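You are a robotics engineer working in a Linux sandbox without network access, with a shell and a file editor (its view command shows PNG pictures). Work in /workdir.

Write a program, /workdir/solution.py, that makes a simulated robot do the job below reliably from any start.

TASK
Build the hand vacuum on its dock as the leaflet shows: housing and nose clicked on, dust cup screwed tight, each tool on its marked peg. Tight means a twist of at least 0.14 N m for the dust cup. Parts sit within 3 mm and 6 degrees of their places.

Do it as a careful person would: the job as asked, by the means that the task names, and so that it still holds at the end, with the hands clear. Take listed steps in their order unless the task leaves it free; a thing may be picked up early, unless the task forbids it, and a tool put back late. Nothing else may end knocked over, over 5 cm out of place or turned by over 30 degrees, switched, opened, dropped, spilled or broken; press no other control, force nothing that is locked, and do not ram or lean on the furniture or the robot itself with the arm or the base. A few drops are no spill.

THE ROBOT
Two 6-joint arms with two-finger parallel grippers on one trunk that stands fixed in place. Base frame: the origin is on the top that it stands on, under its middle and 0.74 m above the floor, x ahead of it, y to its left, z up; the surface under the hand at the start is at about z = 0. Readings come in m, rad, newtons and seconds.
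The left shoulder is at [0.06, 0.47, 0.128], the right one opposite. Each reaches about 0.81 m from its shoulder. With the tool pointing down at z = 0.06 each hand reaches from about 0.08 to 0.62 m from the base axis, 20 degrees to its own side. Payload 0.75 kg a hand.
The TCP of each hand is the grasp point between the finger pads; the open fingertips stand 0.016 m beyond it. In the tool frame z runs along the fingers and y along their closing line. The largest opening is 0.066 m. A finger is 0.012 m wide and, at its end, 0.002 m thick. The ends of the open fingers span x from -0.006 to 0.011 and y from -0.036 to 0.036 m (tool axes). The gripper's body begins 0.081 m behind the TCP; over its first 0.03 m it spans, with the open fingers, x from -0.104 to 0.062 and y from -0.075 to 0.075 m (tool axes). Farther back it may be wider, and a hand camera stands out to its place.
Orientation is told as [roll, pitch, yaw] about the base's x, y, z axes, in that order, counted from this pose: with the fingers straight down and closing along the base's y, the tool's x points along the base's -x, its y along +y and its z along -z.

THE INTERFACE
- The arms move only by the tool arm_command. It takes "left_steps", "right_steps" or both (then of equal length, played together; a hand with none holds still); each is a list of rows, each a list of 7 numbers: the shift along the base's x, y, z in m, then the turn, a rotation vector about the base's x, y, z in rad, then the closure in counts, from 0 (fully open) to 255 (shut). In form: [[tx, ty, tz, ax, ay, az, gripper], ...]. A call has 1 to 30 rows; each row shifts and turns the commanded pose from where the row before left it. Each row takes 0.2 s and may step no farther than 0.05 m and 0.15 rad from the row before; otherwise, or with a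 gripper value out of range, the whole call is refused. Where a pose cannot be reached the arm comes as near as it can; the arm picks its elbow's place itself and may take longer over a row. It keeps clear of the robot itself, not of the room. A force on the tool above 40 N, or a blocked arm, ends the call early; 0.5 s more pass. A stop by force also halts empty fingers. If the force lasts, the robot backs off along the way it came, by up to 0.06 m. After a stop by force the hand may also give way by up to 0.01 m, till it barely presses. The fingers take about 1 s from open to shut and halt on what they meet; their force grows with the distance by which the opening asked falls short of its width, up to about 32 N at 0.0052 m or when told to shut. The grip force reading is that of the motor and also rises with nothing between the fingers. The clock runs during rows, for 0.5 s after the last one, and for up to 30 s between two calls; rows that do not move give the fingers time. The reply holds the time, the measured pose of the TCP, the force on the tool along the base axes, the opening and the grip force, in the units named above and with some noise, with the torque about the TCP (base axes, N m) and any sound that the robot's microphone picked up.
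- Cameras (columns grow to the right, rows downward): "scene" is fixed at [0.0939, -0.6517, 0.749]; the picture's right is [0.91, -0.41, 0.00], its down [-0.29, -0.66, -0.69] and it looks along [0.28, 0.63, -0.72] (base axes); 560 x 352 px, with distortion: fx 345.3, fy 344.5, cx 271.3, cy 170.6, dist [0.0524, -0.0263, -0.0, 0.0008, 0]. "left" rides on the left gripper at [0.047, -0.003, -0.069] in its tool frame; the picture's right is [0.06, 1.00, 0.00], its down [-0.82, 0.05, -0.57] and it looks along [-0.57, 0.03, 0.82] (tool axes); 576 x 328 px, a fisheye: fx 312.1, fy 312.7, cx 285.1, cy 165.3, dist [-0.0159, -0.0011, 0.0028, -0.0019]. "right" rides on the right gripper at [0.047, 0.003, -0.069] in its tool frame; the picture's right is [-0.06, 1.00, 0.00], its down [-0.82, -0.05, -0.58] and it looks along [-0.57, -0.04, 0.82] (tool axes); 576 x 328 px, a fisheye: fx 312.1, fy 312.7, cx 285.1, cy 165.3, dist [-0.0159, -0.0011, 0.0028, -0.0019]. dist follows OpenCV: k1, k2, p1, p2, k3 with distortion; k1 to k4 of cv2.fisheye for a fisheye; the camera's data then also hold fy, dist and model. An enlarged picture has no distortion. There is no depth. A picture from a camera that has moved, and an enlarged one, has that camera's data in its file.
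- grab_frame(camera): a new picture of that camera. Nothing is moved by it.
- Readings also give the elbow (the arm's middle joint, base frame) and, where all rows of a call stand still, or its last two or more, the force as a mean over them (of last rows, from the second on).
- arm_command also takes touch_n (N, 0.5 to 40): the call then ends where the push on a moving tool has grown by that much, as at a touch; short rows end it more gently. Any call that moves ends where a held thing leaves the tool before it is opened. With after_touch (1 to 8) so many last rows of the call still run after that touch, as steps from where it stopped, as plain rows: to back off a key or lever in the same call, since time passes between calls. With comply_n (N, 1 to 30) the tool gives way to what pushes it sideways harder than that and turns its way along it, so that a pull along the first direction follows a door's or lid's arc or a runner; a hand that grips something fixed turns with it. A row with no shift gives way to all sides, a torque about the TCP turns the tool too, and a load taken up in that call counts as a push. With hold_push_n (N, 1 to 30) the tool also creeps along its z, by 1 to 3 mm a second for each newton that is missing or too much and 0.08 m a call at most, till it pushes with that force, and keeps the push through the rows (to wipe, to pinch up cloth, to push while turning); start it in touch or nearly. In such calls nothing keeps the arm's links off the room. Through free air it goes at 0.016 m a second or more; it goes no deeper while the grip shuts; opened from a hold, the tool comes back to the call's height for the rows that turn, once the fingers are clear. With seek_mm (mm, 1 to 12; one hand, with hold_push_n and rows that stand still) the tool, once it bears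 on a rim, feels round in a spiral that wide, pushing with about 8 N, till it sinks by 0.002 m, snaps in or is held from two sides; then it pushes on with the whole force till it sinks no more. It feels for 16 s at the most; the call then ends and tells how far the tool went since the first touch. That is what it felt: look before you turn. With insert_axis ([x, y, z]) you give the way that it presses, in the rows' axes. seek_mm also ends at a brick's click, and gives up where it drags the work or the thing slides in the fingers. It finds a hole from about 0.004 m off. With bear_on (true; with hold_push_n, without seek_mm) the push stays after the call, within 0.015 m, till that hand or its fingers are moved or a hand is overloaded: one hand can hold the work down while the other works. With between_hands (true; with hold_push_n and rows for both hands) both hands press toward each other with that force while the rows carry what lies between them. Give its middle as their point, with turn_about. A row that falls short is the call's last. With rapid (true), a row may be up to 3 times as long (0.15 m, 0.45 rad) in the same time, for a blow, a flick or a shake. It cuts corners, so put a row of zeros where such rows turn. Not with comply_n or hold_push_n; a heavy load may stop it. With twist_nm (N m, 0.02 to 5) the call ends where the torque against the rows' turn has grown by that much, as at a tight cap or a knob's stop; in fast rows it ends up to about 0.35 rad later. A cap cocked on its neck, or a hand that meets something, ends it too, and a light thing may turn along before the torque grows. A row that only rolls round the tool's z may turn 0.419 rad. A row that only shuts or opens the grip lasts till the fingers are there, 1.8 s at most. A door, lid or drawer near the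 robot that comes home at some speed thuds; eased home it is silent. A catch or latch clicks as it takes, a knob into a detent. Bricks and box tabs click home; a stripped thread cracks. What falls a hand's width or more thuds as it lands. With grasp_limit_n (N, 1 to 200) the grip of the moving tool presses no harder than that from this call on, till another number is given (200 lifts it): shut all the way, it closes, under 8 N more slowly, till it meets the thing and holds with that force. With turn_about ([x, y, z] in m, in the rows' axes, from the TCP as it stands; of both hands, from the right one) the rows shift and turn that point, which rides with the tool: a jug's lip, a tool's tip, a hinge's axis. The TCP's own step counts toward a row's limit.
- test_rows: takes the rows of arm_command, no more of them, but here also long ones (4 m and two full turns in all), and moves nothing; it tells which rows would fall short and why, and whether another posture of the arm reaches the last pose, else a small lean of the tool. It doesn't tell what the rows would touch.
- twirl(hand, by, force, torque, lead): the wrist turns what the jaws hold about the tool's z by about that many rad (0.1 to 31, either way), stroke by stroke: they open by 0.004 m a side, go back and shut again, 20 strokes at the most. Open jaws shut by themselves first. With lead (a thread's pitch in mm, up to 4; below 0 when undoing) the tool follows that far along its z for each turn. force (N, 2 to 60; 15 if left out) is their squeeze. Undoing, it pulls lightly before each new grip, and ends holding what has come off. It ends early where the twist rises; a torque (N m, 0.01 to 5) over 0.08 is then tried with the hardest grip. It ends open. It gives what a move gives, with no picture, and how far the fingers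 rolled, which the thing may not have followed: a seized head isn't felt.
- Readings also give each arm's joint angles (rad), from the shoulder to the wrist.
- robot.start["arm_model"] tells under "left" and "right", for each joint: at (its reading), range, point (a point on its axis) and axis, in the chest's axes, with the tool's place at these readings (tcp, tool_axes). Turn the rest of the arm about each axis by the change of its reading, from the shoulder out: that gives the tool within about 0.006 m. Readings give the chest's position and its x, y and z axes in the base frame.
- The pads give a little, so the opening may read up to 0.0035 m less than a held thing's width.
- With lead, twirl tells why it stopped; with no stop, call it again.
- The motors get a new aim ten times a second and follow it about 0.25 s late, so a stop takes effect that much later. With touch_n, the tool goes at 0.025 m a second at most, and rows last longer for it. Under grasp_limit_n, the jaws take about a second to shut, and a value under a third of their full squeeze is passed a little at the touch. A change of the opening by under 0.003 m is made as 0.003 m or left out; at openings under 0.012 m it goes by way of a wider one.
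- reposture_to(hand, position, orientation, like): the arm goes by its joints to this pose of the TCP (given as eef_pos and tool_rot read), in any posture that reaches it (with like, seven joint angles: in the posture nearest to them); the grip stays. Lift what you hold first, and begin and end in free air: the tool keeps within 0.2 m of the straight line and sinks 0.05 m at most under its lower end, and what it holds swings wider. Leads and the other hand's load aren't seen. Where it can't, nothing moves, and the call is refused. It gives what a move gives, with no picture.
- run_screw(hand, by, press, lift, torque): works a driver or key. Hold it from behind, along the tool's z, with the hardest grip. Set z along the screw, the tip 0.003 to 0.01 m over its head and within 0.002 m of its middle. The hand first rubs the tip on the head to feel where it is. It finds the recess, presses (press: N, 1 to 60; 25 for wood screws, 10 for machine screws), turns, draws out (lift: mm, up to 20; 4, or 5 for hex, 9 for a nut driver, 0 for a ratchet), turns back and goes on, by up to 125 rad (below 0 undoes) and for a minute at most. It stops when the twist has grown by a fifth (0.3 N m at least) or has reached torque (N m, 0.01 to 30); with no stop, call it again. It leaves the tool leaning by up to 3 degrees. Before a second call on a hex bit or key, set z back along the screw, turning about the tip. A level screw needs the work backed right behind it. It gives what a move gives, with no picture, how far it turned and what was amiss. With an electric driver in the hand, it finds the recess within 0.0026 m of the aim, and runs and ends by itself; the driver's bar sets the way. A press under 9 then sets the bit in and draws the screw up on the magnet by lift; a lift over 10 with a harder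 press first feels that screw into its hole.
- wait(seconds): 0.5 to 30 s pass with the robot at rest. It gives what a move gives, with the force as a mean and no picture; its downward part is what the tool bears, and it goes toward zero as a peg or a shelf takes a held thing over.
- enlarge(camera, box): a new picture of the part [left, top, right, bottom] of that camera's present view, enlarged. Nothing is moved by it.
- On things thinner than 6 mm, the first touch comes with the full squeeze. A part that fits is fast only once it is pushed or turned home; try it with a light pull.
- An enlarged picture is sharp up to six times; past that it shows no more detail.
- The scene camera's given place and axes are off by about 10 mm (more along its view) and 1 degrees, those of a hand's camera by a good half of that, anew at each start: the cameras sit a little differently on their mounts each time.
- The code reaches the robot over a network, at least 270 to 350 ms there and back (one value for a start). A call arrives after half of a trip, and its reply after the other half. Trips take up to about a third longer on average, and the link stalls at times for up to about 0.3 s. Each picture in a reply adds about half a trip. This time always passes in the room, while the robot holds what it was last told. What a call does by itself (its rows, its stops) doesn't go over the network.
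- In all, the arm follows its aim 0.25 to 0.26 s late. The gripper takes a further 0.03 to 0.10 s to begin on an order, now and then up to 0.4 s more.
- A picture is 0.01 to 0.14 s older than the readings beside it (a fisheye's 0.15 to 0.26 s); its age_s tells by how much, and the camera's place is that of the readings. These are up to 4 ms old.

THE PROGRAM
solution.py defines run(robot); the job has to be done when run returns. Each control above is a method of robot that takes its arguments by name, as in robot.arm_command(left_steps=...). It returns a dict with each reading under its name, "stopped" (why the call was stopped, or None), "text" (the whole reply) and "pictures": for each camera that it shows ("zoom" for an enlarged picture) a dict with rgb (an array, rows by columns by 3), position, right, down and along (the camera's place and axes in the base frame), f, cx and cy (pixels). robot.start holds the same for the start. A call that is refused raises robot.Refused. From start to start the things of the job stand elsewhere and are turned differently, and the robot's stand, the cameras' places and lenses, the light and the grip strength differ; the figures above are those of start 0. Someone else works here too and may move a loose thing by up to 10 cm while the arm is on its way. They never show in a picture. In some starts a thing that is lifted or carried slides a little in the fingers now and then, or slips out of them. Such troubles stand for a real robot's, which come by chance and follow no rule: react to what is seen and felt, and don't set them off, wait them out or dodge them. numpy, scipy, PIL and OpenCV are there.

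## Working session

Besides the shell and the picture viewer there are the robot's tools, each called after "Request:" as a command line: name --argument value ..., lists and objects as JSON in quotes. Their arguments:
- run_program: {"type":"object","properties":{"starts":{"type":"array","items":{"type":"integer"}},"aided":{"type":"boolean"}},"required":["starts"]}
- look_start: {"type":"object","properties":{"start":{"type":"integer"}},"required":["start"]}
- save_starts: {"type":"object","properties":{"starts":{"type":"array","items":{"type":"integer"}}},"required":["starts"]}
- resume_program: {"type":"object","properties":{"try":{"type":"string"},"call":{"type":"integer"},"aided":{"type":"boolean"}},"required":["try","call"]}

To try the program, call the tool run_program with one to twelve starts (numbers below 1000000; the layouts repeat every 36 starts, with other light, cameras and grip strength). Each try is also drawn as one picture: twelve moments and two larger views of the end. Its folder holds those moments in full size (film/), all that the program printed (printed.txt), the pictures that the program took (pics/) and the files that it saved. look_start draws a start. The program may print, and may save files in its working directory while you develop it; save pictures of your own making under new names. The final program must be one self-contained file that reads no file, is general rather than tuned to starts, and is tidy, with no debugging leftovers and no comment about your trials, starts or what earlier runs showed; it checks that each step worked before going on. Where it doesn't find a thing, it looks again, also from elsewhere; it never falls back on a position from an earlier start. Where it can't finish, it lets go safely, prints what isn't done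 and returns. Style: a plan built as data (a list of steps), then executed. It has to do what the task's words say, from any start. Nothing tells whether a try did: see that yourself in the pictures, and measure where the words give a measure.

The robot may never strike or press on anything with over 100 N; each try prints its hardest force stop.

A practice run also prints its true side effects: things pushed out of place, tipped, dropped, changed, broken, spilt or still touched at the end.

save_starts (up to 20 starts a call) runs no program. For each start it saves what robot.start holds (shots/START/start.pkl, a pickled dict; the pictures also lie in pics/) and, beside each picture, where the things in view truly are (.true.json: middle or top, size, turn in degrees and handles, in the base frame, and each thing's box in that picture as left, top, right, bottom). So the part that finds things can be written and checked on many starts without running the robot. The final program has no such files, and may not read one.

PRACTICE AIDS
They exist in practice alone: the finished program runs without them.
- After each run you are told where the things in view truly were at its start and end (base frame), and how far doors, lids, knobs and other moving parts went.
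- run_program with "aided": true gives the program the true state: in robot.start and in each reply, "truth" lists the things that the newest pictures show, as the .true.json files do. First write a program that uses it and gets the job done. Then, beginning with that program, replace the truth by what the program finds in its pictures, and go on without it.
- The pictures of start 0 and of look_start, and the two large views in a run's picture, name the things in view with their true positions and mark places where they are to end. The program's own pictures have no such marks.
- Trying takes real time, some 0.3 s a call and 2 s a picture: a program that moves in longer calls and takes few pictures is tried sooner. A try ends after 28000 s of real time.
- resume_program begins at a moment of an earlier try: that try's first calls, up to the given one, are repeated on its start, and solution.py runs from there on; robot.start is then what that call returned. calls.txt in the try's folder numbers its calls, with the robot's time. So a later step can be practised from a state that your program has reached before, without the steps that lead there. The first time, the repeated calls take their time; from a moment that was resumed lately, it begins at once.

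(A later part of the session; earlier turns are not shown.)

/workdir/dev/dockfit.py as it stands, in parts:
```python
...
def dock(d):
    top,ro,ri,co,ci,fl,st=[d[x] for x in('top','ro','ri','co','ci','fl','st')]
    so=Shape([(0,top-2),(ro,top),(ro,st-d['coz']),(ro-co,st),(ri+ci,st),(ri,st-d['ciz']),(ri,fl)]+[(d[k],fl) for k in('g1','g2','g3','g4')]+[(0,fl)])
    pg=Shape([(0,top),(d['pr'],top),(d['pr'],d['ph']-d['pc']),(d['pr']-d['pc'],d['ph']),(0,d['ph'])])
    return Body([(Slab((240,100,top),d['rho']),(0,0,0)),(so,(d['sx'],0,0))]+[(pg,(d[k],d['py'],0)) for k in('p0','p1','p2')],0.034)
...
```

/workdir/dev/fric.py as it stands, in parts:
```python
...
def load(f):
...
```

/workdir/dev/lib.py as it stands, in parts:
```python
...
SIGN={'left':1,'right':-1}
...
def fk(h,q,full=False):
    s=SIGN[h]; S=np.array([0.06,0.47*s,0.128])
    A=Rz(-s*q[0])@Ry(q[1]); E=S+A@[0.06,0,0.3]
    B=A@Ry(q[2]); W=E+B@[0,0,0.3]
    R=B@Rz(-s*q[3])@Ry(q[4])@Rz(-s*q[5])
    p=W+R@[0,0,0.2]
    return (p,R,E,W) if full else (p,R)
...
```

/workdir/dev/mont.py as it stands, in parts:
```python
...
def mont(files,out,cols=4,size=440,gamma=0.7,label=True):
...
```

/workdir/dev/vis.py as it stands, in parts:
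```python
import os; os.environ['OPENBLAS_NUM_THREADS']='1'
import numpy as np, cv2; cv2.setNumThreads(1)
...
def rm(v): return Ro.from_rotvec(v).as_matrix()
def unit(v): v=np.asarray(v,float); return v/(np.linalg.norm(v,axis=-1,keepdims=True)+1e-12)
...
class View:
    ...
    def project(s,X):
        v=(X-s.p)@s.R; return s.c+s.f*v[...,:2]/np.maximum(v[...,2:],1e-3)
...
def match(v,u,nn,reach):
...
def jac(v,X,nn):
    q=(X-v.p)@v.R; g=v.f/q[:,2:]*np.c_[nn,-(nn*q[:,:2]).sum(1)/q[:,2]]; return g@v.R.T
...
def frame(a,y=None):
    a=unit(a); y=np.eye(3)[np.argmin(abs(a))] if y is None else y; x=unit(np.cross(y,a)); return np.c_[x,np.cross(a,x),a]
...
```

View /workdir/tmp/a.png

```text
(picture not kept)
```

```bash
cd /workdir; cat > dev/fingfit.py <<'E'
import sys,glob,pickle; sys.path.insert(0,'/workdir/dev')
from vis import *; import lib; from mont import mont
from scipy.optimize import least_squares
CAL=pickle.load(open('/workdir/tmp/calib.pkl','rb')); S={}
for (st,h),c in CAL.items():
    vs=[]
    for f in sorted(glob.glob(f'/workdir/runs/007_start{st}/v_[ft]i*{h}*.pkl')):
        pic=pickle.load(open(f,'rb')); w=pic['read'][h+'_grip_width']
        if w<0.005: continue
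        v=View(pic); v.wd=w; v.name=f; vs.append(v)
    S[st,h]=dict(V=vs,c0=c['m'],C0=c['M'],x=np.zeros(6))
def setcam(s):
    Q=rm(s['x'][3:])
    for v in s['V']: v.p=Q@s['c0']+s['x'][:3]; v.R=Q@s['C0']
for s in S.values(): setcam(s)
V=S[37,'left']['V']; v0=[v for v in V if 'fingleft0' in v.name][0]; v1=[v for v in V if 'fingleft120' in v.name][0]
def place(P,sg,w): return P*[1,sg,1]+[0,sg*w/2,0]
VS=[(v0,-1),(v0,1),(v1,-1),(v1,1)]
pts=dict(A=[(211.7,268),(347,274.7),(244,269),(315.7,273)],B=[(215,284.7),(342,290.3),(245.7,286.3),(312.7,289.3)],A1=[(209.7,268),(348.7,274.7),(242.3,269),(317.5,273)])
lines=dict(B=[(133,485),(405,485),(189,478),(358,478)],A1=[(10,336.3),(519.7,353.7),(76.3,344),(466.3,353)])
def res(x):
    S[37,'left']['x']=x[:6]; setcam(S[37,'left']); G=dict(zip(pts,x[6:15].reshape(3,3))); out=[x[:6]/[.001,.001,.001,.004,.004,.02]]
    for k,u in pts.items(): out+=[v.project(place(G[k],sg,v.wd))-q for (v,sg),q in zip(VS,u)]
    for i,(k,u) in enumerate(lines.items()):
        E=np.r_[x[15+2*i:17+2*i],-0.02]
        for (v,sg),q in zip(VS,u):
            a,b=v.project(place(G[k],sg,v.wd)),v.project(place(E,sg,v.wd)); t=unit(b-a); out.append([t[0]*(q[1]-a[1])-t[1]*(q[0]-a[0])])
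    return np.concatenate(out)
r=least_squares(res,np.r_[np.zeros(6),.005,0,.016,-.004,0,.016,.005,.001,.016,-.015,.002,.018,.015],x_scale=1e-3); x=r.x; print(r.fun.round(1),(x*1e3).round(1))
A,B,A1=x[6:15].reshape(3,3)
L0=np.array([[A,B],[B,np.r_[x[15:17],-.02]],[A1,np.r_[x[17:19],-.02]]]); L=L0.copy(); keys=list(S)
for it,reach in enumerate((25,18,14,10,7,5,4,3,2,2,2,2)):
    N=18+6*len(S); A=np.zeros((N,N)); b=np.zeros(N); E=[]
    for j,k in enumerate(keys):
        s=S[k]; setcam(s)
        for v in s['V']:
            for sg in(1,-1):
                for i in range(3):
                    f=np.linspace(.15,.85,8) if i==0 else np.linspace(.04,.95,40); X=place(L[i,0]+f[:,None]*(L[i,1]-L[i,0]),sg,v.wd); u=v.project(X); t=unit(u[-1]-u[0]); ok=(u>4).all(1)&(u<571).all(1)
                    if not ok.any(): continue
                    X,u,f=X[ok],u[ok],f[ok]; nn=np.tile([-t[1],t[0]],(len(u),1)); r,e=match(v,u,nn,reach); g=jac(v,X,nn); J=np.zeros((len(u),N))
                    J[:,6*i:6*i+3]=g*[1,sg,1]*(1-f[:,None]); J[:,6*i+3:6*i+6]=g*[1,sg,1]*f[:,None]; J[:,18+6*j:24+6*j]=-np.c_[g,np.cross(X,g)]
                    W=e**2/(1+(r/(0.4*reach))**2)*0.1; A+=J.T@(W[:,None]*J); b+=J.T@(W*r); E.append(np.c_[r,e,0*r+j])
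        w=1/np.array([.001,.001,.001,.005,.005,.02])**2; sl=slice(18+6*j,24+6*j); A[sl,sl]+=np.diag(w); b[sl]-=w*s['x']
    sd=.002 if it>4 else 1e-5
    A[:18,:18]+=np.eye(18)/sd**2; b[:18]+=(L0-L).ravel()/sd**2; x=np.linalg.solve(A,b); L+=x[:18].reshape(3,2,3)
    for j,k in enumerate(keys): S[k]['x']+=x[18+6*j:24+6*j]
E=np.vstack(E); print((L*1e3).round(1).reshape(3,6))
for j,(k,s) in enumerate(S.items()):
    e=E[E[:,2]==j]; print(k,(s['x'][:3]*1e3).round(1),np.degrees(s['x'][3:]).round(2),'rms %.2f ev %.2f'%(np.sqrt((e[:,0]**2*e[:,1]).sum()/e[:,1].sum()),e[:,1].mean()))
ims=[]
for s in S.values():
    setcam(s); v=[v for v in s['V'] if 'tips' in v.name][0]; im=v.rgb[...,::-1].copy()
    for sg in(1,-1):
        for l in L:
            for u in v.project(place(np.linspace(*l,12),sg,v.wd)): cv2.circle(im,tuple((u*8).astype(int)),14,(0,0,255),-1,16,3)
    ims.append(im)
mont(ims,'/workdir/tmp/a.png',4,400)
E
python3 dev/fingfit.py
```

```text
[-0.   0.4  0.  -0.8  0.   0.   0.1 -0.5 -0.1  0.1  0.3  0.3  0.5  0.1 -0.1 -0.2 -0.1  0.5  0.  -0.3 -0.1  0.   0.3 -0.6  0.   0.2  0.2  0.2  0.5  0.2  0.2  0.5 -0.8 -1.2  0.9  0.9 -0.4 -0.3] [ -0.    0.4   0.   -3.1   0.    0.2   8.7   0.   14.5  -0.4  -0.3  13.4   8.8   0.9  14.3 -15.5   4.5  14.2  18.9]
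[[  8.7   0.   15.1  -0.4  -0.2  14.7]
 [ -1.5  -0.   13.8 -14.2   3.6 -20.6]
 [  8.7   1.8  14.7  15.6  17.5 -20.3]]
(37, 'left') [-0.   0.5  0.5] [-0.04 -0.01  0.15] rms 0.29 ev 0.77
(37, 'right') [ 1.3  0.6 -0.8] [ 0.07 -0.04 -0.96] rms 0.28 ev 0.77
(48, 'left') [ 0.9 -1.9 -0.9] [-0.17 -0.08  0.31] rms 0.31 ev 0.72
(48, 'right') [ 0.4 -2.4 -1.3] [-0.22 -0.07  1.44] rms 0.25 ev 0.75
(55, 'left') [-1.   2.6 -0.3] [ 0.15  0.08 -0.01] rms 0.27 ev 0.77
(55, 'right') [ 0.1 -0.5 -0.4] [-0.05  0.03 -0.53] rms 0.25 ev 0.73
(56, 'left') [-0.4  1.5  0.5] [ 0.   -0.01  1.76] rms 0.35 ev 0.79
(56, 'right') [-1.5  0.5  2.2] [-0.06  0.13  2.42] rms 0.43 ev 0.76
```

View /workdir/tmp/a.png

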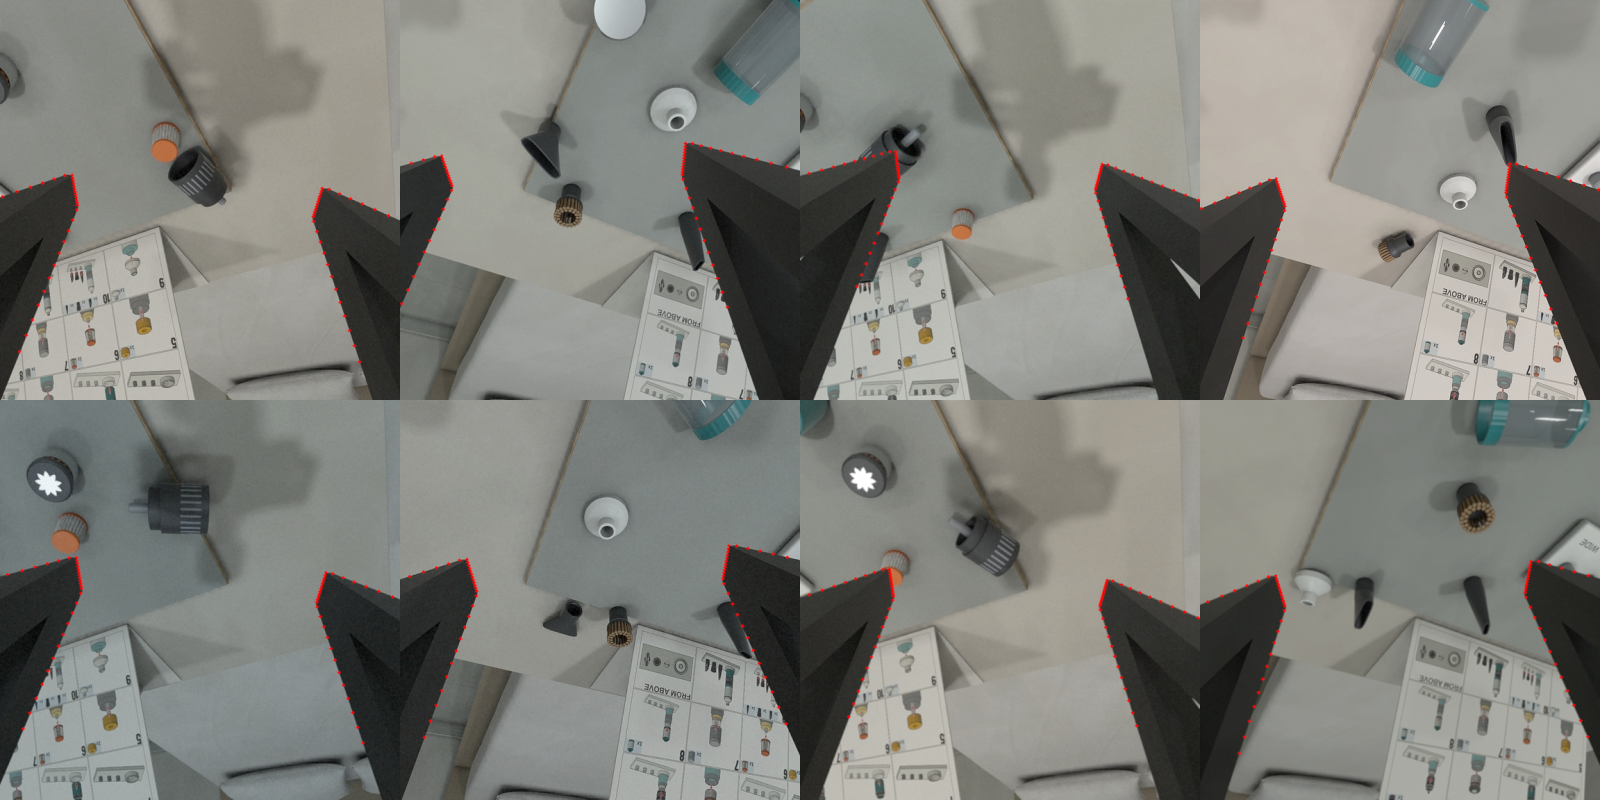

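```bash
cd /workdir
python3 - <<'E'
import pickle,numpy as np,json
for s in range(36):
    r=pickle.load(open(f'shots/{s}/start.pkl','rb')); print(s,np.round(r['pictures']['scene']['position'],2),np.round(r['left_eef_pos'],2),np.round(r['right_eef_pos'],2),end=' | ' if s%2==0 else '\n')
E
ls shots/0 shots/0/pics
```

```text
0 [ 0.09 -0.65  0.75] [0.3  0.19 0.3 ] [ 0.34 -0.09  0.23] | 1 [0.1  0.05 1.06] [0.31 0.17 0.27] [ 0.33 -0.11  0.23]
2 [ 0.09 -0.13  1.05] [0.32 0.14 0.23] [ 0.28 -0.08  0.26] | 3 [0.01 0.08 1.06] [0.32 0.15 0.23] [ 0.33 -0.11  0.23]
4 [0.1  0.89 0.35] [0.3  0.19 0.28] [ 0.34 -0.08  0.23] | 5 [-0.06  0.13  1.38] [0.32 0.27 0.27] [ 0.35 -0.06  0.23]
6 [-0.14  0.28  1.35] [0.31 0.16 0.23] [ 0.35 -0.06  0.22] | 7 [-0.54 -1.08  1.16] [0.31 0.17 0.28] [ 0.28 -0.08  0.27]
8 [0.12 0.13 0.98] [0.32 0.15 0.26] [ 0.33 -0.12  0.23] | 9 [-0.01  0.48  0.82] [0.32 0.14 0.23] [ 0.32 -0.15  0.23]
10 [-0.38  0.73  0.95] [0.33 0.13 0.26] [ 0.32 -0.14  0.25] | 11 [-0.1  -0.18  1.39] [0.3  0.2  0.27] [ 0.33 -0.11  0.23]
12 [-0.21  0.44  0.59] [0.29 0.2  0.27] [ 0.35 -0.05  0.22] | 13 [0.09 0.02 1.03] [0.29 0.2  0.27] [ 0.34 -0.08  0.22]
14 [ 0.06 -0.17  1.06] [0.3  0.19 0.27] [ 0.34 -0.09  0.23] | 15 [-0.05 -0.73  1.19] [0.37 0.34 0.27] [ 0.29 -0.01  0.22]
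16 [-0.48  0.93  1.28] [0.3  0.19 0.29] [ 0.34 -0.1   0.25] | 17 [-0.01  0.05  1.09] [0.32 0.35 0.32] [ 0.39 -0.47  0.2 ]
18 [-0.19  0.47  0.72] [0.36 0.21 0.23] [ 0.28 -0.07  0.27] | 19 [ 0.05 -0.01  1.06] [0.32 0.16 0.23] [ 0.27 -0.11  0.28]
20 [-0.1  -0.22  1.39] [0.35 0.22 0.23] [ 0.33 -0.13  0.22] | 21 [-0.07 -0.02  1.37] [0.31 0.16 0.25] [ 0.34 -0.09  0.22]
22 [-0.05 -0.02  1.05] [0.31 0.17 0.23] [ 0.33 -0.11  0.23] | 23 [-0.14 -0.21  1.35] [0.32 0.14 0.23] [ 0.33 -0.11  0.26]
24 [0.11 0.79 0.41] [0.33 0.13 0.23] [ 0.34 -0.1   0.26] | 25 [-0.2  -0.89  1.06] [0.29 0.21 0.31] [ 0.35 -0.07  0.25]
26 [-0.35  0.97  1.37] [0.34 0.11 0.23] [ 0.35 -0.22  0.25] | 27 [0.07 0.03 1.12] [0.32 0.34 0.32] [ 0.29 -0.02  0.23]
28 [-0.09 -0.08  1.04] [0.32 0.16 0.28] [ 0.4  -0.47  0.27] | 29 [-0.96  1.23  1.32] [0.31 0.16 0.28] [ 0.33 -0.11  0.23]
30 [-0.18 -0.82  1.51] [0.35 0.22 0.23] [ 0.34 -0.1   0.25] | 31 [ 0.07 -0.02  1.05] [0.36 0.21 0.23] [ 0.28 -0.06  0.27]
32 [ 0.01 -0.15  1.1 ] [0.32 0.15 0.23] [ 0.33 -0.13  0.23] | 33 [-0.11 -0.24  1.34] [0.32 0.14 0.23] [ 0.34 -0.11  0.23]
34 [0.03 0.04 1.07] [0.32 0.27 0.28] [ 0.34 -0.09  0.22] | 35 [0.09 0.12 1.02] [0.31 0.17 0.25] [ 0.34 -0.09  0.22]
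shots/0:
pics
start.pkl

shots/0/pics:
000_left.json
000_left.png
000_left.true.json
000_right.json
000_right.png
000_right.true.json
000_scene.json
000_scene.png
000_scene.true.json
```

```bash
mkdir -p /workdir/src && cd /workdir && cat > src/a_geometry.py <<'E'
"""Builds the hand vacuum on its dock.

The hand cameras calibrate the arms on the dock and find the parts by fitting their
shapes to the edges in the pictures. PLAN lists the leaflet's steps. Each part is
taken (and set down again where no grip suits both ends), lined up over its place
under the eyes of both hands, put on, and looked at before the next step begins.
Lengths are in metres, except in the tables of shapes, which are in millimetres.
"""
import itertools
from dataclasses import dataclass

import cv2
import numpy as np
from scipy.optimize import least_squares
from scipy.spatial import ConvexHull
from scipy.spatial.distance import cdist
from scipy.spatial.transform import Rotation
from hooks import log, keep, dev  #DEV

cv2.setNumThreads(1)
MM, DEG = 1e-3, np.pi / 180
UP = np.array([0.0, 0.0, 1.0])
RANDOM = np.random.default_rng(0)


class Trouble(Exception):
    """A move or a look did not go as it should."""


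# ---------------------------------------------------------------- geometry

def norm(v):
    return np.sqrt(np.square(v).sum(-1))


def unit(v):
    return np.asarray(v) / (norm(v)[..., None] + 1e-12)


def wrap(angle, period=2 * np.pi):
    return (angle + period / 2) % period - period / 2


def grid(*axes):
    return np.array(list(itertools.product(*axes)), float)


def turn(vector):
    return Rotation.from_rotvec(vector).as_matrix()


def turn_of(axes):
    return Rotation.from_matrix(axes).as_rotvec()


def about(axis, angle):
    """Rotations about the coordinate axis 0, 1 or 2."""
    i, j = (axis + 1) % 3, (axis + 2) % 3
    R = np.zeros(np.shape(angle) + (3, 3))
    R[..., axis, axis] = 1
    R[..., i, i] = R[..., j, j] = np.cos(angle)
    R[..., j, i] = np.sin(angle)
    R[..., i, j] = -R[..., j, i]
    return R


def pose(position=(0, 0, 0), axes=np.eye(3)):
    T = np.zeros(np.broadcast_shapes(np.shape(position)[:-1], axes.shape[:-2]) + (4, 4))
    T[..., :3, :3], T[..., :3, 3], T[..., 3, 3] = axes, position, 1
    return T


def invert(T):
    return np.linalg.inv(T)


def carry(T, points):
    """Points of the frame T, told in the frame above it."""
    origin = T[..., :3, 3] if np.ndim(points) == 1 else T[..., None, :3, 3]
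    return points @ np.swapaxes(T[..., :3, :3], -1, -2) + origin


def local(T, points):
    return (points - T[:3, 3]) @ T[:3, :3]


def shifted(T, shift):
    return pose(T[..., :3, 3] + shift, T[..., :3, :3])


def nudged(T, step, pivot):
    """T turned by step[3:] about the pivot and shifted by step[:3]."""
    R = turn(step[3:])
    return pose(pivot + step[:3] + R @ (T[:3, 3] - pivot), R @ T[:3, :3])


def gap(goal, now, point=np.zeros(3)):
    """Shift of the point and turn that lead from one pose to the other."""
    return np.r_[carry(goal, point) - carry(now, point), turn_of(goal[:3, :3] @ now[:3, :3].T)]


def pointing(heading, tilt):
    """Axes of a tool that points along the heading, tilted up from straight down."""
    return about(2, heading) @ about(1, np.pi - tilt)


def lean(T):
    return np.arccos(np.clip(T[..., 2, 2], -1, 1))


def yaw(T):
    return np.arctan2(T[..., 1, 0], T[..., 0, 0])


# ---------------------------------------------------------------- kinematics

LOWEST = np.array([-3.0, -1.7, 0.15, -2.95, 0.25, -2.95])
HIGHEST = np.array([3.0, 1.17, 3.0, 2.95, 2.1, 2.95])
UPPER_ARM, FOREARM, HAND = np.array([0.06, 0.0, 0.3]), 0.3, 0.2


def shoulder(side):
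    return np.array([0.06, 0.47 * side, 0.128])


def links(side, q):
    """Tool pose, elbow, wrist and joint axes. Side is 1 for the left arm, -1 for the right."""
    waist = about(2, -side * q[..., 0])
    elbow = shoulder(side) + waist @ about(1, q[..., 1]) @ UPPER_ARM
    forearm = waist @ about(1, q[..., 1] + q[..., 2]) @ about(2, -side * q[..., 3])
    wrist = elbow + FOREARM * forearm[..., 2]
    tool = forearm @ about(1, q[..., 4]) @ about(2, -side * q[..., 5])
    axes = np.stack([-side * waist[..., 2], waist[..., 1], waist[..., 1],
                     -side * forearm[..., 2], forearm[..., 1], -side * tool[..., 2]], -2)
    return pose(wrist + HAND * tool[..., 2], tool), elbow, wrist, axes


def forward(side, q):
    return links(side, q)[0]


def jacobian(side, q, point=np.zeros(3)):
    tool, elbow, wrist, axes = links(side, q)
    pivots = np.array([shoulder(side)] * 2 + [elbow] * 2 + [wrist] * 2)
    return np.c_[np.cross(axes, carry(tool, point) - pivots), axes].T


def inverse(side, T):
    """Joint angles for tool poses, NaN where a pose is out of reach."""
    d = T[..., :3, 3] - HAND * T[..., :3, 2] - shoulder(side)
    upper, crank = norm(UPPER_ARM), np.arctan2(UPPER_ARM[0], UPPER_ARM[2])
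    cosine = (norm(d) ** 2 - upper ** 2 - FOREARM ** 2) / (2 * upper * FOREARM)
    bend = np.arccos(np.clip(cosine, -1, 1))
    waist = np.arctan2(d[..., 1], d[..., 0])
    lift = (np.arctan2(norm(d[..., :2]), d[..., 2]) - crank
            - np.arctan2(FOREARM * np.sin(bend), upper + FOREARM * cosine))
    M = about(1, -(lift + bend + crank)) @ about(2, -waist) @ T[..., :3, :3]
    q = np.stack([-side * waist, lift, bend + crank,
                  -side * np.arctan2(M[..., 1, 2], M[..., 0, 2]), lean(M),
                  -side * np.arctan2(M[..., 2, 1], -M[..., 2, 0])], -1)
    reached = (abs(cosine) < 0.975) & (q > LOWEST).all(-1) & (q < HIGHEST).all(-1)
    return np.where(reached[..., None], q, np.nan)


def reachable(q):
    return np.isfinite(q[..., 0])
E
cat > src/b_shapes.py <<'E'


# ---------------------------------------------------------------- shapes
# A shape tells, in its own frame, which edges an eye sees (as points and tangents),
# which points it hides from an eye, and how far points are from it.

class Shape:
    def bound(self, corners):
        self.corners = corners
        self.middle = (corners.min(0) + corners.max(0)) / 2
        self.radius = norm(corners - self.middle).max()


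def along_lines(lines, step):
    points, tangents = [np.zeros((0, 3))], [np.zeros((0, 3))]
    for a, b in lines:
        count = max(1, int(norm(b - a) / step + 0.5))
        points.append(a + np.outer((np.arange(count) + 0.5) / count, b - a))
        tangents.append(np.tile(unit(b - a), (count, 1)))
    return np.vstack(points), np.vstack(tangents)


class Turned(Shape):
    """A body of revolution from rings (radius, height[, stretch along y]) round its section."""

    def __init__(self, rings):
        self.rings = np.array([(*ring, 0)[:3] for ring in rings], float) * MM
        r, z, stretch = self.rings.T
        self.height, self.round = z.max(), not stretch.any()
        order = np.argsort(z)
        self.stretch = z[order], np.maximum.accumulate(stretch[order])
        section = np.zeros((int(self.height * 1e4) + 22, int(r.max() * 1e4) + 12), np.uint8)
        outline = np.c_[np.where(r > 0, r, -MM), z + MM] * 1e4
        cv2.fillPoly(section, [outline.round().astype(np.int32)], 1)
        self.solid = cv2.erode(section, np.ones((4, 4), np.uint8)) > 0
        filled = np.maximum.accumulate(section[:, ::-1], 1)[::5, ::-5]
        free = 1 - np.pad(filled, ((140, 140), (0, 140)))
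        self.distances = (cv2.distanceTransform(free, cv2.DIST_L2, 5)
                          - cv2.distanceTransform(1 - free, cv2.DIST_L2, 5)) * 0.5 * MM
        self.bound(np.vstack([self.ring(k, np.arange(12) * np.pi / 6) for k in range(len(r))]))

    def ring(self, k, angle):
        r, z, stretch = self.rings[k % len(self.rings)]
        sine = np.sin(angle)
        return np.stack([r * np.cos(angle), r * sine + stretch * np.sign(sine), z + 0 * angle], -1)

    def radial(self, x, y, z):
        return np.hypot(x, y if self.round else np.maximum(abs(y) - np.interp(z, *self.stretch), 0))

    def distance(self, points):
        x, y, z = np.moveaxis(points, -1, 0)
        rows, columns = self.distances.shape
        return self.distances[np.clip(z * 2e3 + 142.5, 0, rows - 1).astype(int),
                              np.minimum(self.radial(x, y, z) * 2e3, columns - 1).astype(int)]

    def hides(self, points, eye):
        ray, offset = unit(eye - points), self.middle - points
        ahead = (offset * ray).sum(1)
        half = np.sqrt(np.maximum(ahead ** 2 - norm(offset) ** 2 + self.radius ** 2, 0))
        hidden = (half > 0) & (ahead + half > 0)
        near, far = np.maximum(ahead - half, 0.3 * MM)[hidden], (ahead + half)[hidden]
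        t = (near[:, None] + np.outer(far - near, np.linspace(0, 1, 90) ** 1.3)).astype(np.float32)
        points, ray = points[hidden].astype(np.float32), ray[hidden].astype(np.float32)
        x, y, z = (points[:, k, None] + t * ray[:, k, None] for k in range(3))
        rows, columns = self.solid.shape
        hidden[hidden] = self.solid[np.clip(z * 1e4 + 10.5, 0, rows - 1).astype(int), np.minimum(
            self.radial(x, y, z) * 1e4 + 0.5, columns - 1).astype(int)].any(1)
        return hidden

    def edges(self, eye, step):
        points, tangents, lines = [], [], []
        around = np.linspace(0, 2 * np.pi, 181)
        for k, (r, z, stretch) in enumerate(self.rings):
            if r == 0:
                continue
            count = 2 * max(4, int(np.pi * r / step))
            angle = (np.arange(count) + 0.5) * 2 * np.pi / count
            points.append(self.ring(k, angle))
            tangents.append(np.c_[-np.sin(angle), np.cos(angle), 0 * angle])
            if stretch > step:
                lines += [np.array([(x, -stretch, z), (x, stretch, z)]) for x in (r, -r)]
            rise = self.rings[(k + 1) % len(self.rings)] - self.rings[k]
            if rise[1] > 0.5 * MM and r + rise[0] > 0:
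                level = self.rings[k] + rise * (eye[2] - z) / rise[1]
                facing = (eye[0] * np.cos(around) + eye[1] * np.sin(around)
                          - level[0] - level[2] * abs(np.sin(around)))
                for j in np.flatnonzero(facing[:-1] * facing[1:] < 0):
                    limb = around[j] + around[1] * facing[j] / (facing[j] - facing[j + 1])
                    lines.append((self.ring(k, limb), self.ring(k + 1, limb)))
        straight = along_lines(lines, step)
        points, tangents = np.vstack(points + [straight[0]]), np.vstack(tangents + [straight[1]])
        seen = ~self.hides(points, eye)
        return points[seen], tangents[seen]


class Hull(Shape):
    """A convex body round some corners, with the straight edges that show on it."""

    def __init__(self, corners, lines=()):
        self.bound(np.array(corners, float) * MM)
        self.planes = np.unique(ConvexHull(self.corners).equations.round(6), axis=0)
        self.lines = np.array(lines, float) * MM

    def distance(self, points):
        return (points @ self.planes[:, :3].T + self.planes[:, 3]).max(-1)

    def hides(self, points, eye):
        out = points @ self.planes[:, :3].T + self.planes[:, 3] + 0.5 * MM
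        slope = (eye - points) @ self.planes[:, :3].T + 1e-12
        enter = np.where(slope < 0, -out / slope, 0).max(1, initial=0)
        return enter < np.where(slope > 0, -out / slope, 1).min(1, initial=1)

    def edges(self, eye, step):
        return along_lines(self.lines, step)


class Slab(Hull):
    """A box whose edges are rounded."""

    def __init__(self, length, width, bottom, top, rounding):
        super().__init__(grid((-length / 2, length / 2), (-width / 2, width / 2), (bottom, top)))
        self.rounding = rounding * MM
        self.core = self.corners.max(0) - self.middle - self.rounding

    def hides(self, points, eye):
        return super().hides(points + UP * self.rounding, eye)

    def edges(self, eye, step):
        lines = []
        for k, a, b, way in itertools.product(range(3), *[(1, -1)] * 3):
            run, signs = np.eye(3)[k], np.roll([0, a, b], k)
            centre = self.middle + self.core * signs
            sight = (eye - centre) * (1 - run)
            sine = min(1, self.rounding / norm(sight))
            normal = sine * unit(sight) + way * np.sqrt(1 - sine ** 2) * np.cross(run, unit(sight))
            if (normal * signs).min() >= 0 and normal[2] > -0.5:
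                lines.append(centre + self.rounding * normal + np.outer((-1, 1), run * self.core))
        return along_lines(lines, step)


class Group(Shape):
    """Shapes that belong together, each with its pose."""

    def __init__(self, members):
        self.members = members
        self.bound(np.vstack([carry(T, shape.corners) for shape, T in members]))

    def distance(self, points):
        return np.min([shape.distance(local(T, points)) for shape, T in self.members], 0)

    def hides(self, points, eye, but=None):
        hidden = np.zeros(len(points), bool)
        for k, (shape, T) in enumerate(self.members):
            if k != but:
                hidden |= shape.hides(local(T, points), local(T, eye))
        return hidden

    def edges(self, eye, step):
        points, tangents = [], []
        for k, (shape, T) in enumerate(self.members):
            own, runs = shape.edges(local(T, eye), step)
            seen = ~self.hides(carry(T, own), eye, but=k)
            points.append(carry(T, own[seen]))
            tangents.append(runs[seen] @ T[:3, :3].T)
        return np.vstack(points), np.vstack(tangents)


@dataclass(eq=False)
class Thing:
    name: str
    shape: Shape
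    pose: np.ndarray

    @property
    def centre(self):
        return carry(self.pose, self.shape.middle)

    def at(self, where):
        return Thing(self.name, self.shape, where)


# The gripper, in the tool frame. A finger's y counts from its inner face.
FINGER_LEVELS = [(16, -2, 10, 0, 2), (8, -5, 11, 0.5, 5), (0, -8, 12, 1, 9), (-10, -11, 14, 2, 13),
                 (-21, -15, 17, 3, 18), (-33, -20, 23, 4, 23), (-45, -24, 30, 5, 27),
                 (-58, -28, 28, 6, 29), (-76, -20, 20, 6, 29)]  # z, range of x, range of y
FINGER_POINTS = np.vstack([grid((x0, (x0 + x1) / 2, x1), (y0, y1), (z,))
                           for z, x0, x1, y0, y1 in FINGER_LEVELS])
FINGER = Hull(FINGER_POINTS, [[(8.7, 0, 15.1), (-0.4, -0.2, 14.7)],
                              [(-1.5, 0, 13.8), (-14.2, 3.6, -20.6)],
                              [(8.7, 1.8, 14.7), (15.6, 17.5, -20.3)]])
PALM = Group([(Hull(grid(*box)), pose()) for box in (
    [(-22, 25), (-77, 77), (-102, -77)], [(-42, 25), (-35, 35), (-230, -102)],
    [(-115, -42), (-25, 25), (-145, -100)])])
PALM_BALLS = np.vstack([grid((-8, 12), np.linspace(-64, 64, 7), (-90,), (16,)),
                        [(50, 0, -87, 17), (-88, 0, -122, 31), (-55, 0, -128, 20),
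                         (-10, 0, -128, 40), (0, 0, -168, 42), (0, 0, -205, 42)]]) * MM
WIDEST = 66 * MM


def fingers(opening):
    return Group([(FINGER, pose((0, way * opening / 2, 0), np.diag([1.0, way, 1.0])))
                  for way in (1, -1)])


# The dock: its origin is on the board, its x runs from the socket to the pegs.
SOCKET_AT = np.array([-65, 0, 16]) * MM
PEGS_AT = np.array([(2.15, 8, 16), (47.15, 8, 16), (92.15, 8, 16)]) * MM
SOCKET = Turned([(0, -2), (33, -0.1), (33, 16), (31, 18), (27.6, 18), (25.6, 16), (25.6, 0),
                 (14, 0), (12, 0), (6, 0), (4, 0), (0, 0)])
PEG = Turned([(0, -0.1), (9.5, -0.1), (9.5, 16), (7.5, 18), (0, 18)])
DOCK = Group([(Slab(240, 100, 1.5, 15.9, 4.85), pose()), (SOCKET, pose(SOCKET_AT))]
             + [(PEG, pose(place)) for place in PEGS_AT])
BOARD_TOP = 12 * MM
BOARD = Slab(780, 320, 0, 12, 0.5)
E
cat > src/c_vision.py <<'E'


# ---------------------------------------------------------------- pictures

class View:
    """An enlarged picture of a hand camera, with the pose that it was taken from."""

    def __init__(self, picture, arm):
        self.rgb, self.focal = picture['rgb'], picture['f']
        self.centre = np.array([picture['cx'], picture['cy']])
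        self.size = np.array(self.rgb.shape[1::-1])
        self.arm, self.readings, self.pose = arm, arm.readings, arm.pose @ arm.mount
        self.blockers = [hand.outline() for hand in arm.cell.arms]
        self.fields = {}

    @property
    def eye(self):
        return self.pose[:3, 3]

    def project(self, points):
        v = local(self.pose, points)
        return self.centre + self.focal * v[..., :2] / np.maximum(v[..., 2:], MM)

    def on_level(self, pixels, z):
        rays = np.c_[(pixels - self.centre) / self.focal, np.ones(len(pixels))] @ self.pose[:3, :3].T
        return self.eye + rays * (z - self.eye[2]) / np.minimum(rays[:, 2:], -1e-3)

    def shows(self, points, others=()):
        pixels = self.project(points)
        seen = ((pixels > 3) & (pixels < self.size - 4)).all(1)
        for thing in (*self.blockers, *others):
            rays, offset = unit(points - self.eye), thing.centre - self.eye
            test = seen & (norm(offset - rays * (rays @ offset)[:, None]) < thing.shape.radius)
            if test.any():
                seen[test] = ~thing.shape.hides(local(thing.pose, points[test]),
                                                local(thing.pose, self.eye))
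        return seen

    def field(self, blur=None):
        """Edge directions as doubled-angle vectors: raw, or saturated and blurred."""
        if not self.fields:
            image = cv2.GaussianBlur(np.log(self.rgb.astype(np.float32) + 25), (0, 0), 1.0)
            gx, gy = (cv2.Sobel(image, -1, *order, scale=1 / 8) for order in ((1, 0), (0, 1)))
            total = np.ones((1, 3), np.float32)
            raw = cv2.GaussianBlur(np.dstack([cv2.transform(gx * gx - gy * gy, total),
                                              cv2.transform(2 * gx * gy, total)]), (0, 0), 0.7)
            power = np.hypot(raw[..., 0], raw[..., 1])
            self.grain = float(2.5 * np.sqrt(np.median(power[::4, ::4])) + 0.004)
            self.fields = {None: raw, 0: raw / (power + self.grain ** 2)[..., None]}
        if blur not in self.fields:
            self.fields[blur] = cv2.GaussianBlur(self.fields[0], (0, 0), blur) * (1 + blur / 3)
        return self.fields[blur]

    def trace(self, thing, others=(), spacing=5):
        """The thing's visible edges: points, pixels, normals in the picture, and weights."""
        pixel = norm(thing.centre - self.eye) / self.focal
        points, tangents = thing.shape.edges(local(thing.pose, self.eye), spacing * pixel)
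        points, tangents = carry(thing.pose, points), tangents @ thing.pose[:3, :3].T
        seen = self.shows(points, [other for other in others if other.name != thing.name])
        points, tangents = points[seen], tangents[seen]
        pixels = self.project(points)
        runs = (self.project(points + 0.1 * pixel * tangents) - pixels) * 10
        return points, pixels, unit(runs[:, ::-1] * (-1, 1)), np.minimum(norm(runs), 1)

    def match(self, pixels, normals, reach):
        """Offset and strength of the best edge across each pixel."""
        offsets = np.arange(-reach - 1, reach + 1.01, 0.5)
        raw = sample(self.field(), pixels[:, None] + offsets[:, None] * normals[:, None])
        across = np.sqrt(np.maximum((raw * doubled(normals)[:, None]).sum(2), 0))
        across = cv2.GaussianBlur(across, (5, 1), 1.0)
        aligned = np.minimum(across / (np.sqrt(norm(raw)) + 1e-9), 1) ** 6
        before, here, after = across[:, :-2], across[:, 1:-1], across[:, 2:]
        strength = ((here > before) & (here >= after)) * aligned[:, 1:-1] / (
            1 + (self.grain / (here + 1e-9)) ** 2)
        best = np.arange(len(pixels)), np.argmax(
            strength * np.exp(-0.5 * (offsets[1:-1] / (0.6 * reach)) ** 2), 1)
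        bend = np.minimum(before[best] - 2 * here[best] + after[best], -1e-9)
        fine = np.clip(0.25 * (before[best] - after[best]) / bend, -0.25, 0.25)
        return offsets[1:-1][best[1]] + fine, strength[best]

    def gradient(self, points, normals):
        """How far each point's pixel goes along its normal for a shift of the point."""
        v = local(self.pose, points)
        return (self.focal / v[:, 2:] * np.c_[normals, -(normals * v[:, :2]).sum(1) / v[:, 2]]
                @ self.pose[:3, :3].T)


def sample(image, pixels):
    flat = pixels.reshape(-1, pixels.shape[-2], 2).astype(np.float32)
    return cv2.remap(image, flat, None, cv2.INTER_LINEAR).reshape(*pixels.shape[:-1], -1)


def doubled(normals):
    x, y = normals[..., 0], normals[..., 1]
    return np.stack([x * x - y * y, 2 * x * y], -1).astype(np.float32)


def spread(across, up, tilt, spin):
    """How unsure a pose is, in millimetres and degrees."""
    return np.array([across * MM, across * MM, up * MM, tilt * DEG, tilt * DEG, spin * DEG]) + 1e-7


def search(view, thing, unsure, others=(), tries=1200, rounds=4):
    """Moves the thing to where its edges meet the picture's best, by sampling ever closer."""
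    root = np.diag(unsure)
    lens = np.c_[np.diag([view.focal] * 3)[:, :2], np.r_[view.centre, 1]] @ view.pose[:3, :3].T
    for _ in range(rounds):
        points, _, normals, weights = view.trace(thing, others, spacing=10)
        if len(points) < 8:
            return
        centre = thing.centre
        width = view.focal / norm(centre - view.eye) * norm(root[:2]).max()
        blur = next((b for b in (8, 4, 2, 1) if b <= width / 3), 0)
        steps = RANDOM.standard_normal((tries, 6)) @ root.T
        steps[0] = 0
        maps = np.dstack([lens @ turn(steps[:, 3:]), (centre - view.eye + steps[:, :3]) @ lens.T])
        arms = np.c_[points - centre, np.ones(len(points))].T.astype(np.float32)
        x, y, z = (maps[:, k].astype(np.float32) @ arms for k in range(3))
        found, wanted = cv2.remap(view.field(blur), x / z, y / z, cv2.INTER_LINEAR), doubled(normals)
        agree = np.maximum(found[..., 0] * wanted[:, 0] + found[..., 1] * wanted[:, 1], 0)
        best = steps[np.argsort(-(agree * np.sqrt(agree)) @ weights.astype(np.float32))[:25]]
        thing.pose = nudged(thing.pose, best[:1 if blur > 2 else 3].mean(0), centre)
        root = np.linalg.cholesky(0.5 * np.cov(best.T) + 0.12 * root @ root.T)


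def fit(views, things, unsure, others=(), reaches=(6, 4, 3, 2, 1.5), priors=None):
    """Moves the things, and all views but the first, till the edges meet.

    Returns how well each thing's edges are met (0 to 1) in each view.
    """
    sigma = np.concatenate(list(unsure) + [spread(0, 0, 0, 0)]
                           + [spread(1.5, 1.5, 0.3, 0.3)] * (len(views) - 1))
    priors = [*(priors or [thing.pose for thing in things]), *(view.pose for view in views)]
    scores = np.zeros((len(things), len(views)))
    for reach in reaches:
        pivots = [thing.centre for thing in things] + [view.eye for view in views]
        blocks = {}
        for (k, thing), (i, view) in itertools.product(enumerate(things), enumerate(views)):
            points, pixels, normals, weights = view.trace(thing, [*things, *others])
            if len(points) >= 8:
                slope, rows = view.gradient(points, normals), np.zeros((len(points), len(sigma)))
                for index, way in ((k, 1), (len(things) + i, -1)):
                    rows[:, 6 * index:6 * index + 6] = way * np.c_[
                        slope, np.cross(points - pivots[index], slope)]
                blocks[k, i] = (rows, *view.match(pixels, normals, reach), weights)
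        if not blocks:
            break
        rows, offsets, strengths, weights = map(np.concatenate, zip(*blocks.values()))
        pull = np.concatenate([gap(prior, item.pose, local(item.pose, pivot)) for prior, item, pivot
                               in zip(priors, [*things, *views], pivots)])
        step = np.zeros(len(sigma))
        for _ in range(3):
            trust = 0.5 * weights * strengths / (1 + ((offsets - rows @ step) / (0.4 * reach)) ** 2)
            step = np.linalg.solve(rows.T @ (trust[:, None] * rows) + np.diag(sigma ** -2),
                                   rows.T @ (trust * offsets) + pull / sigma ** 2)
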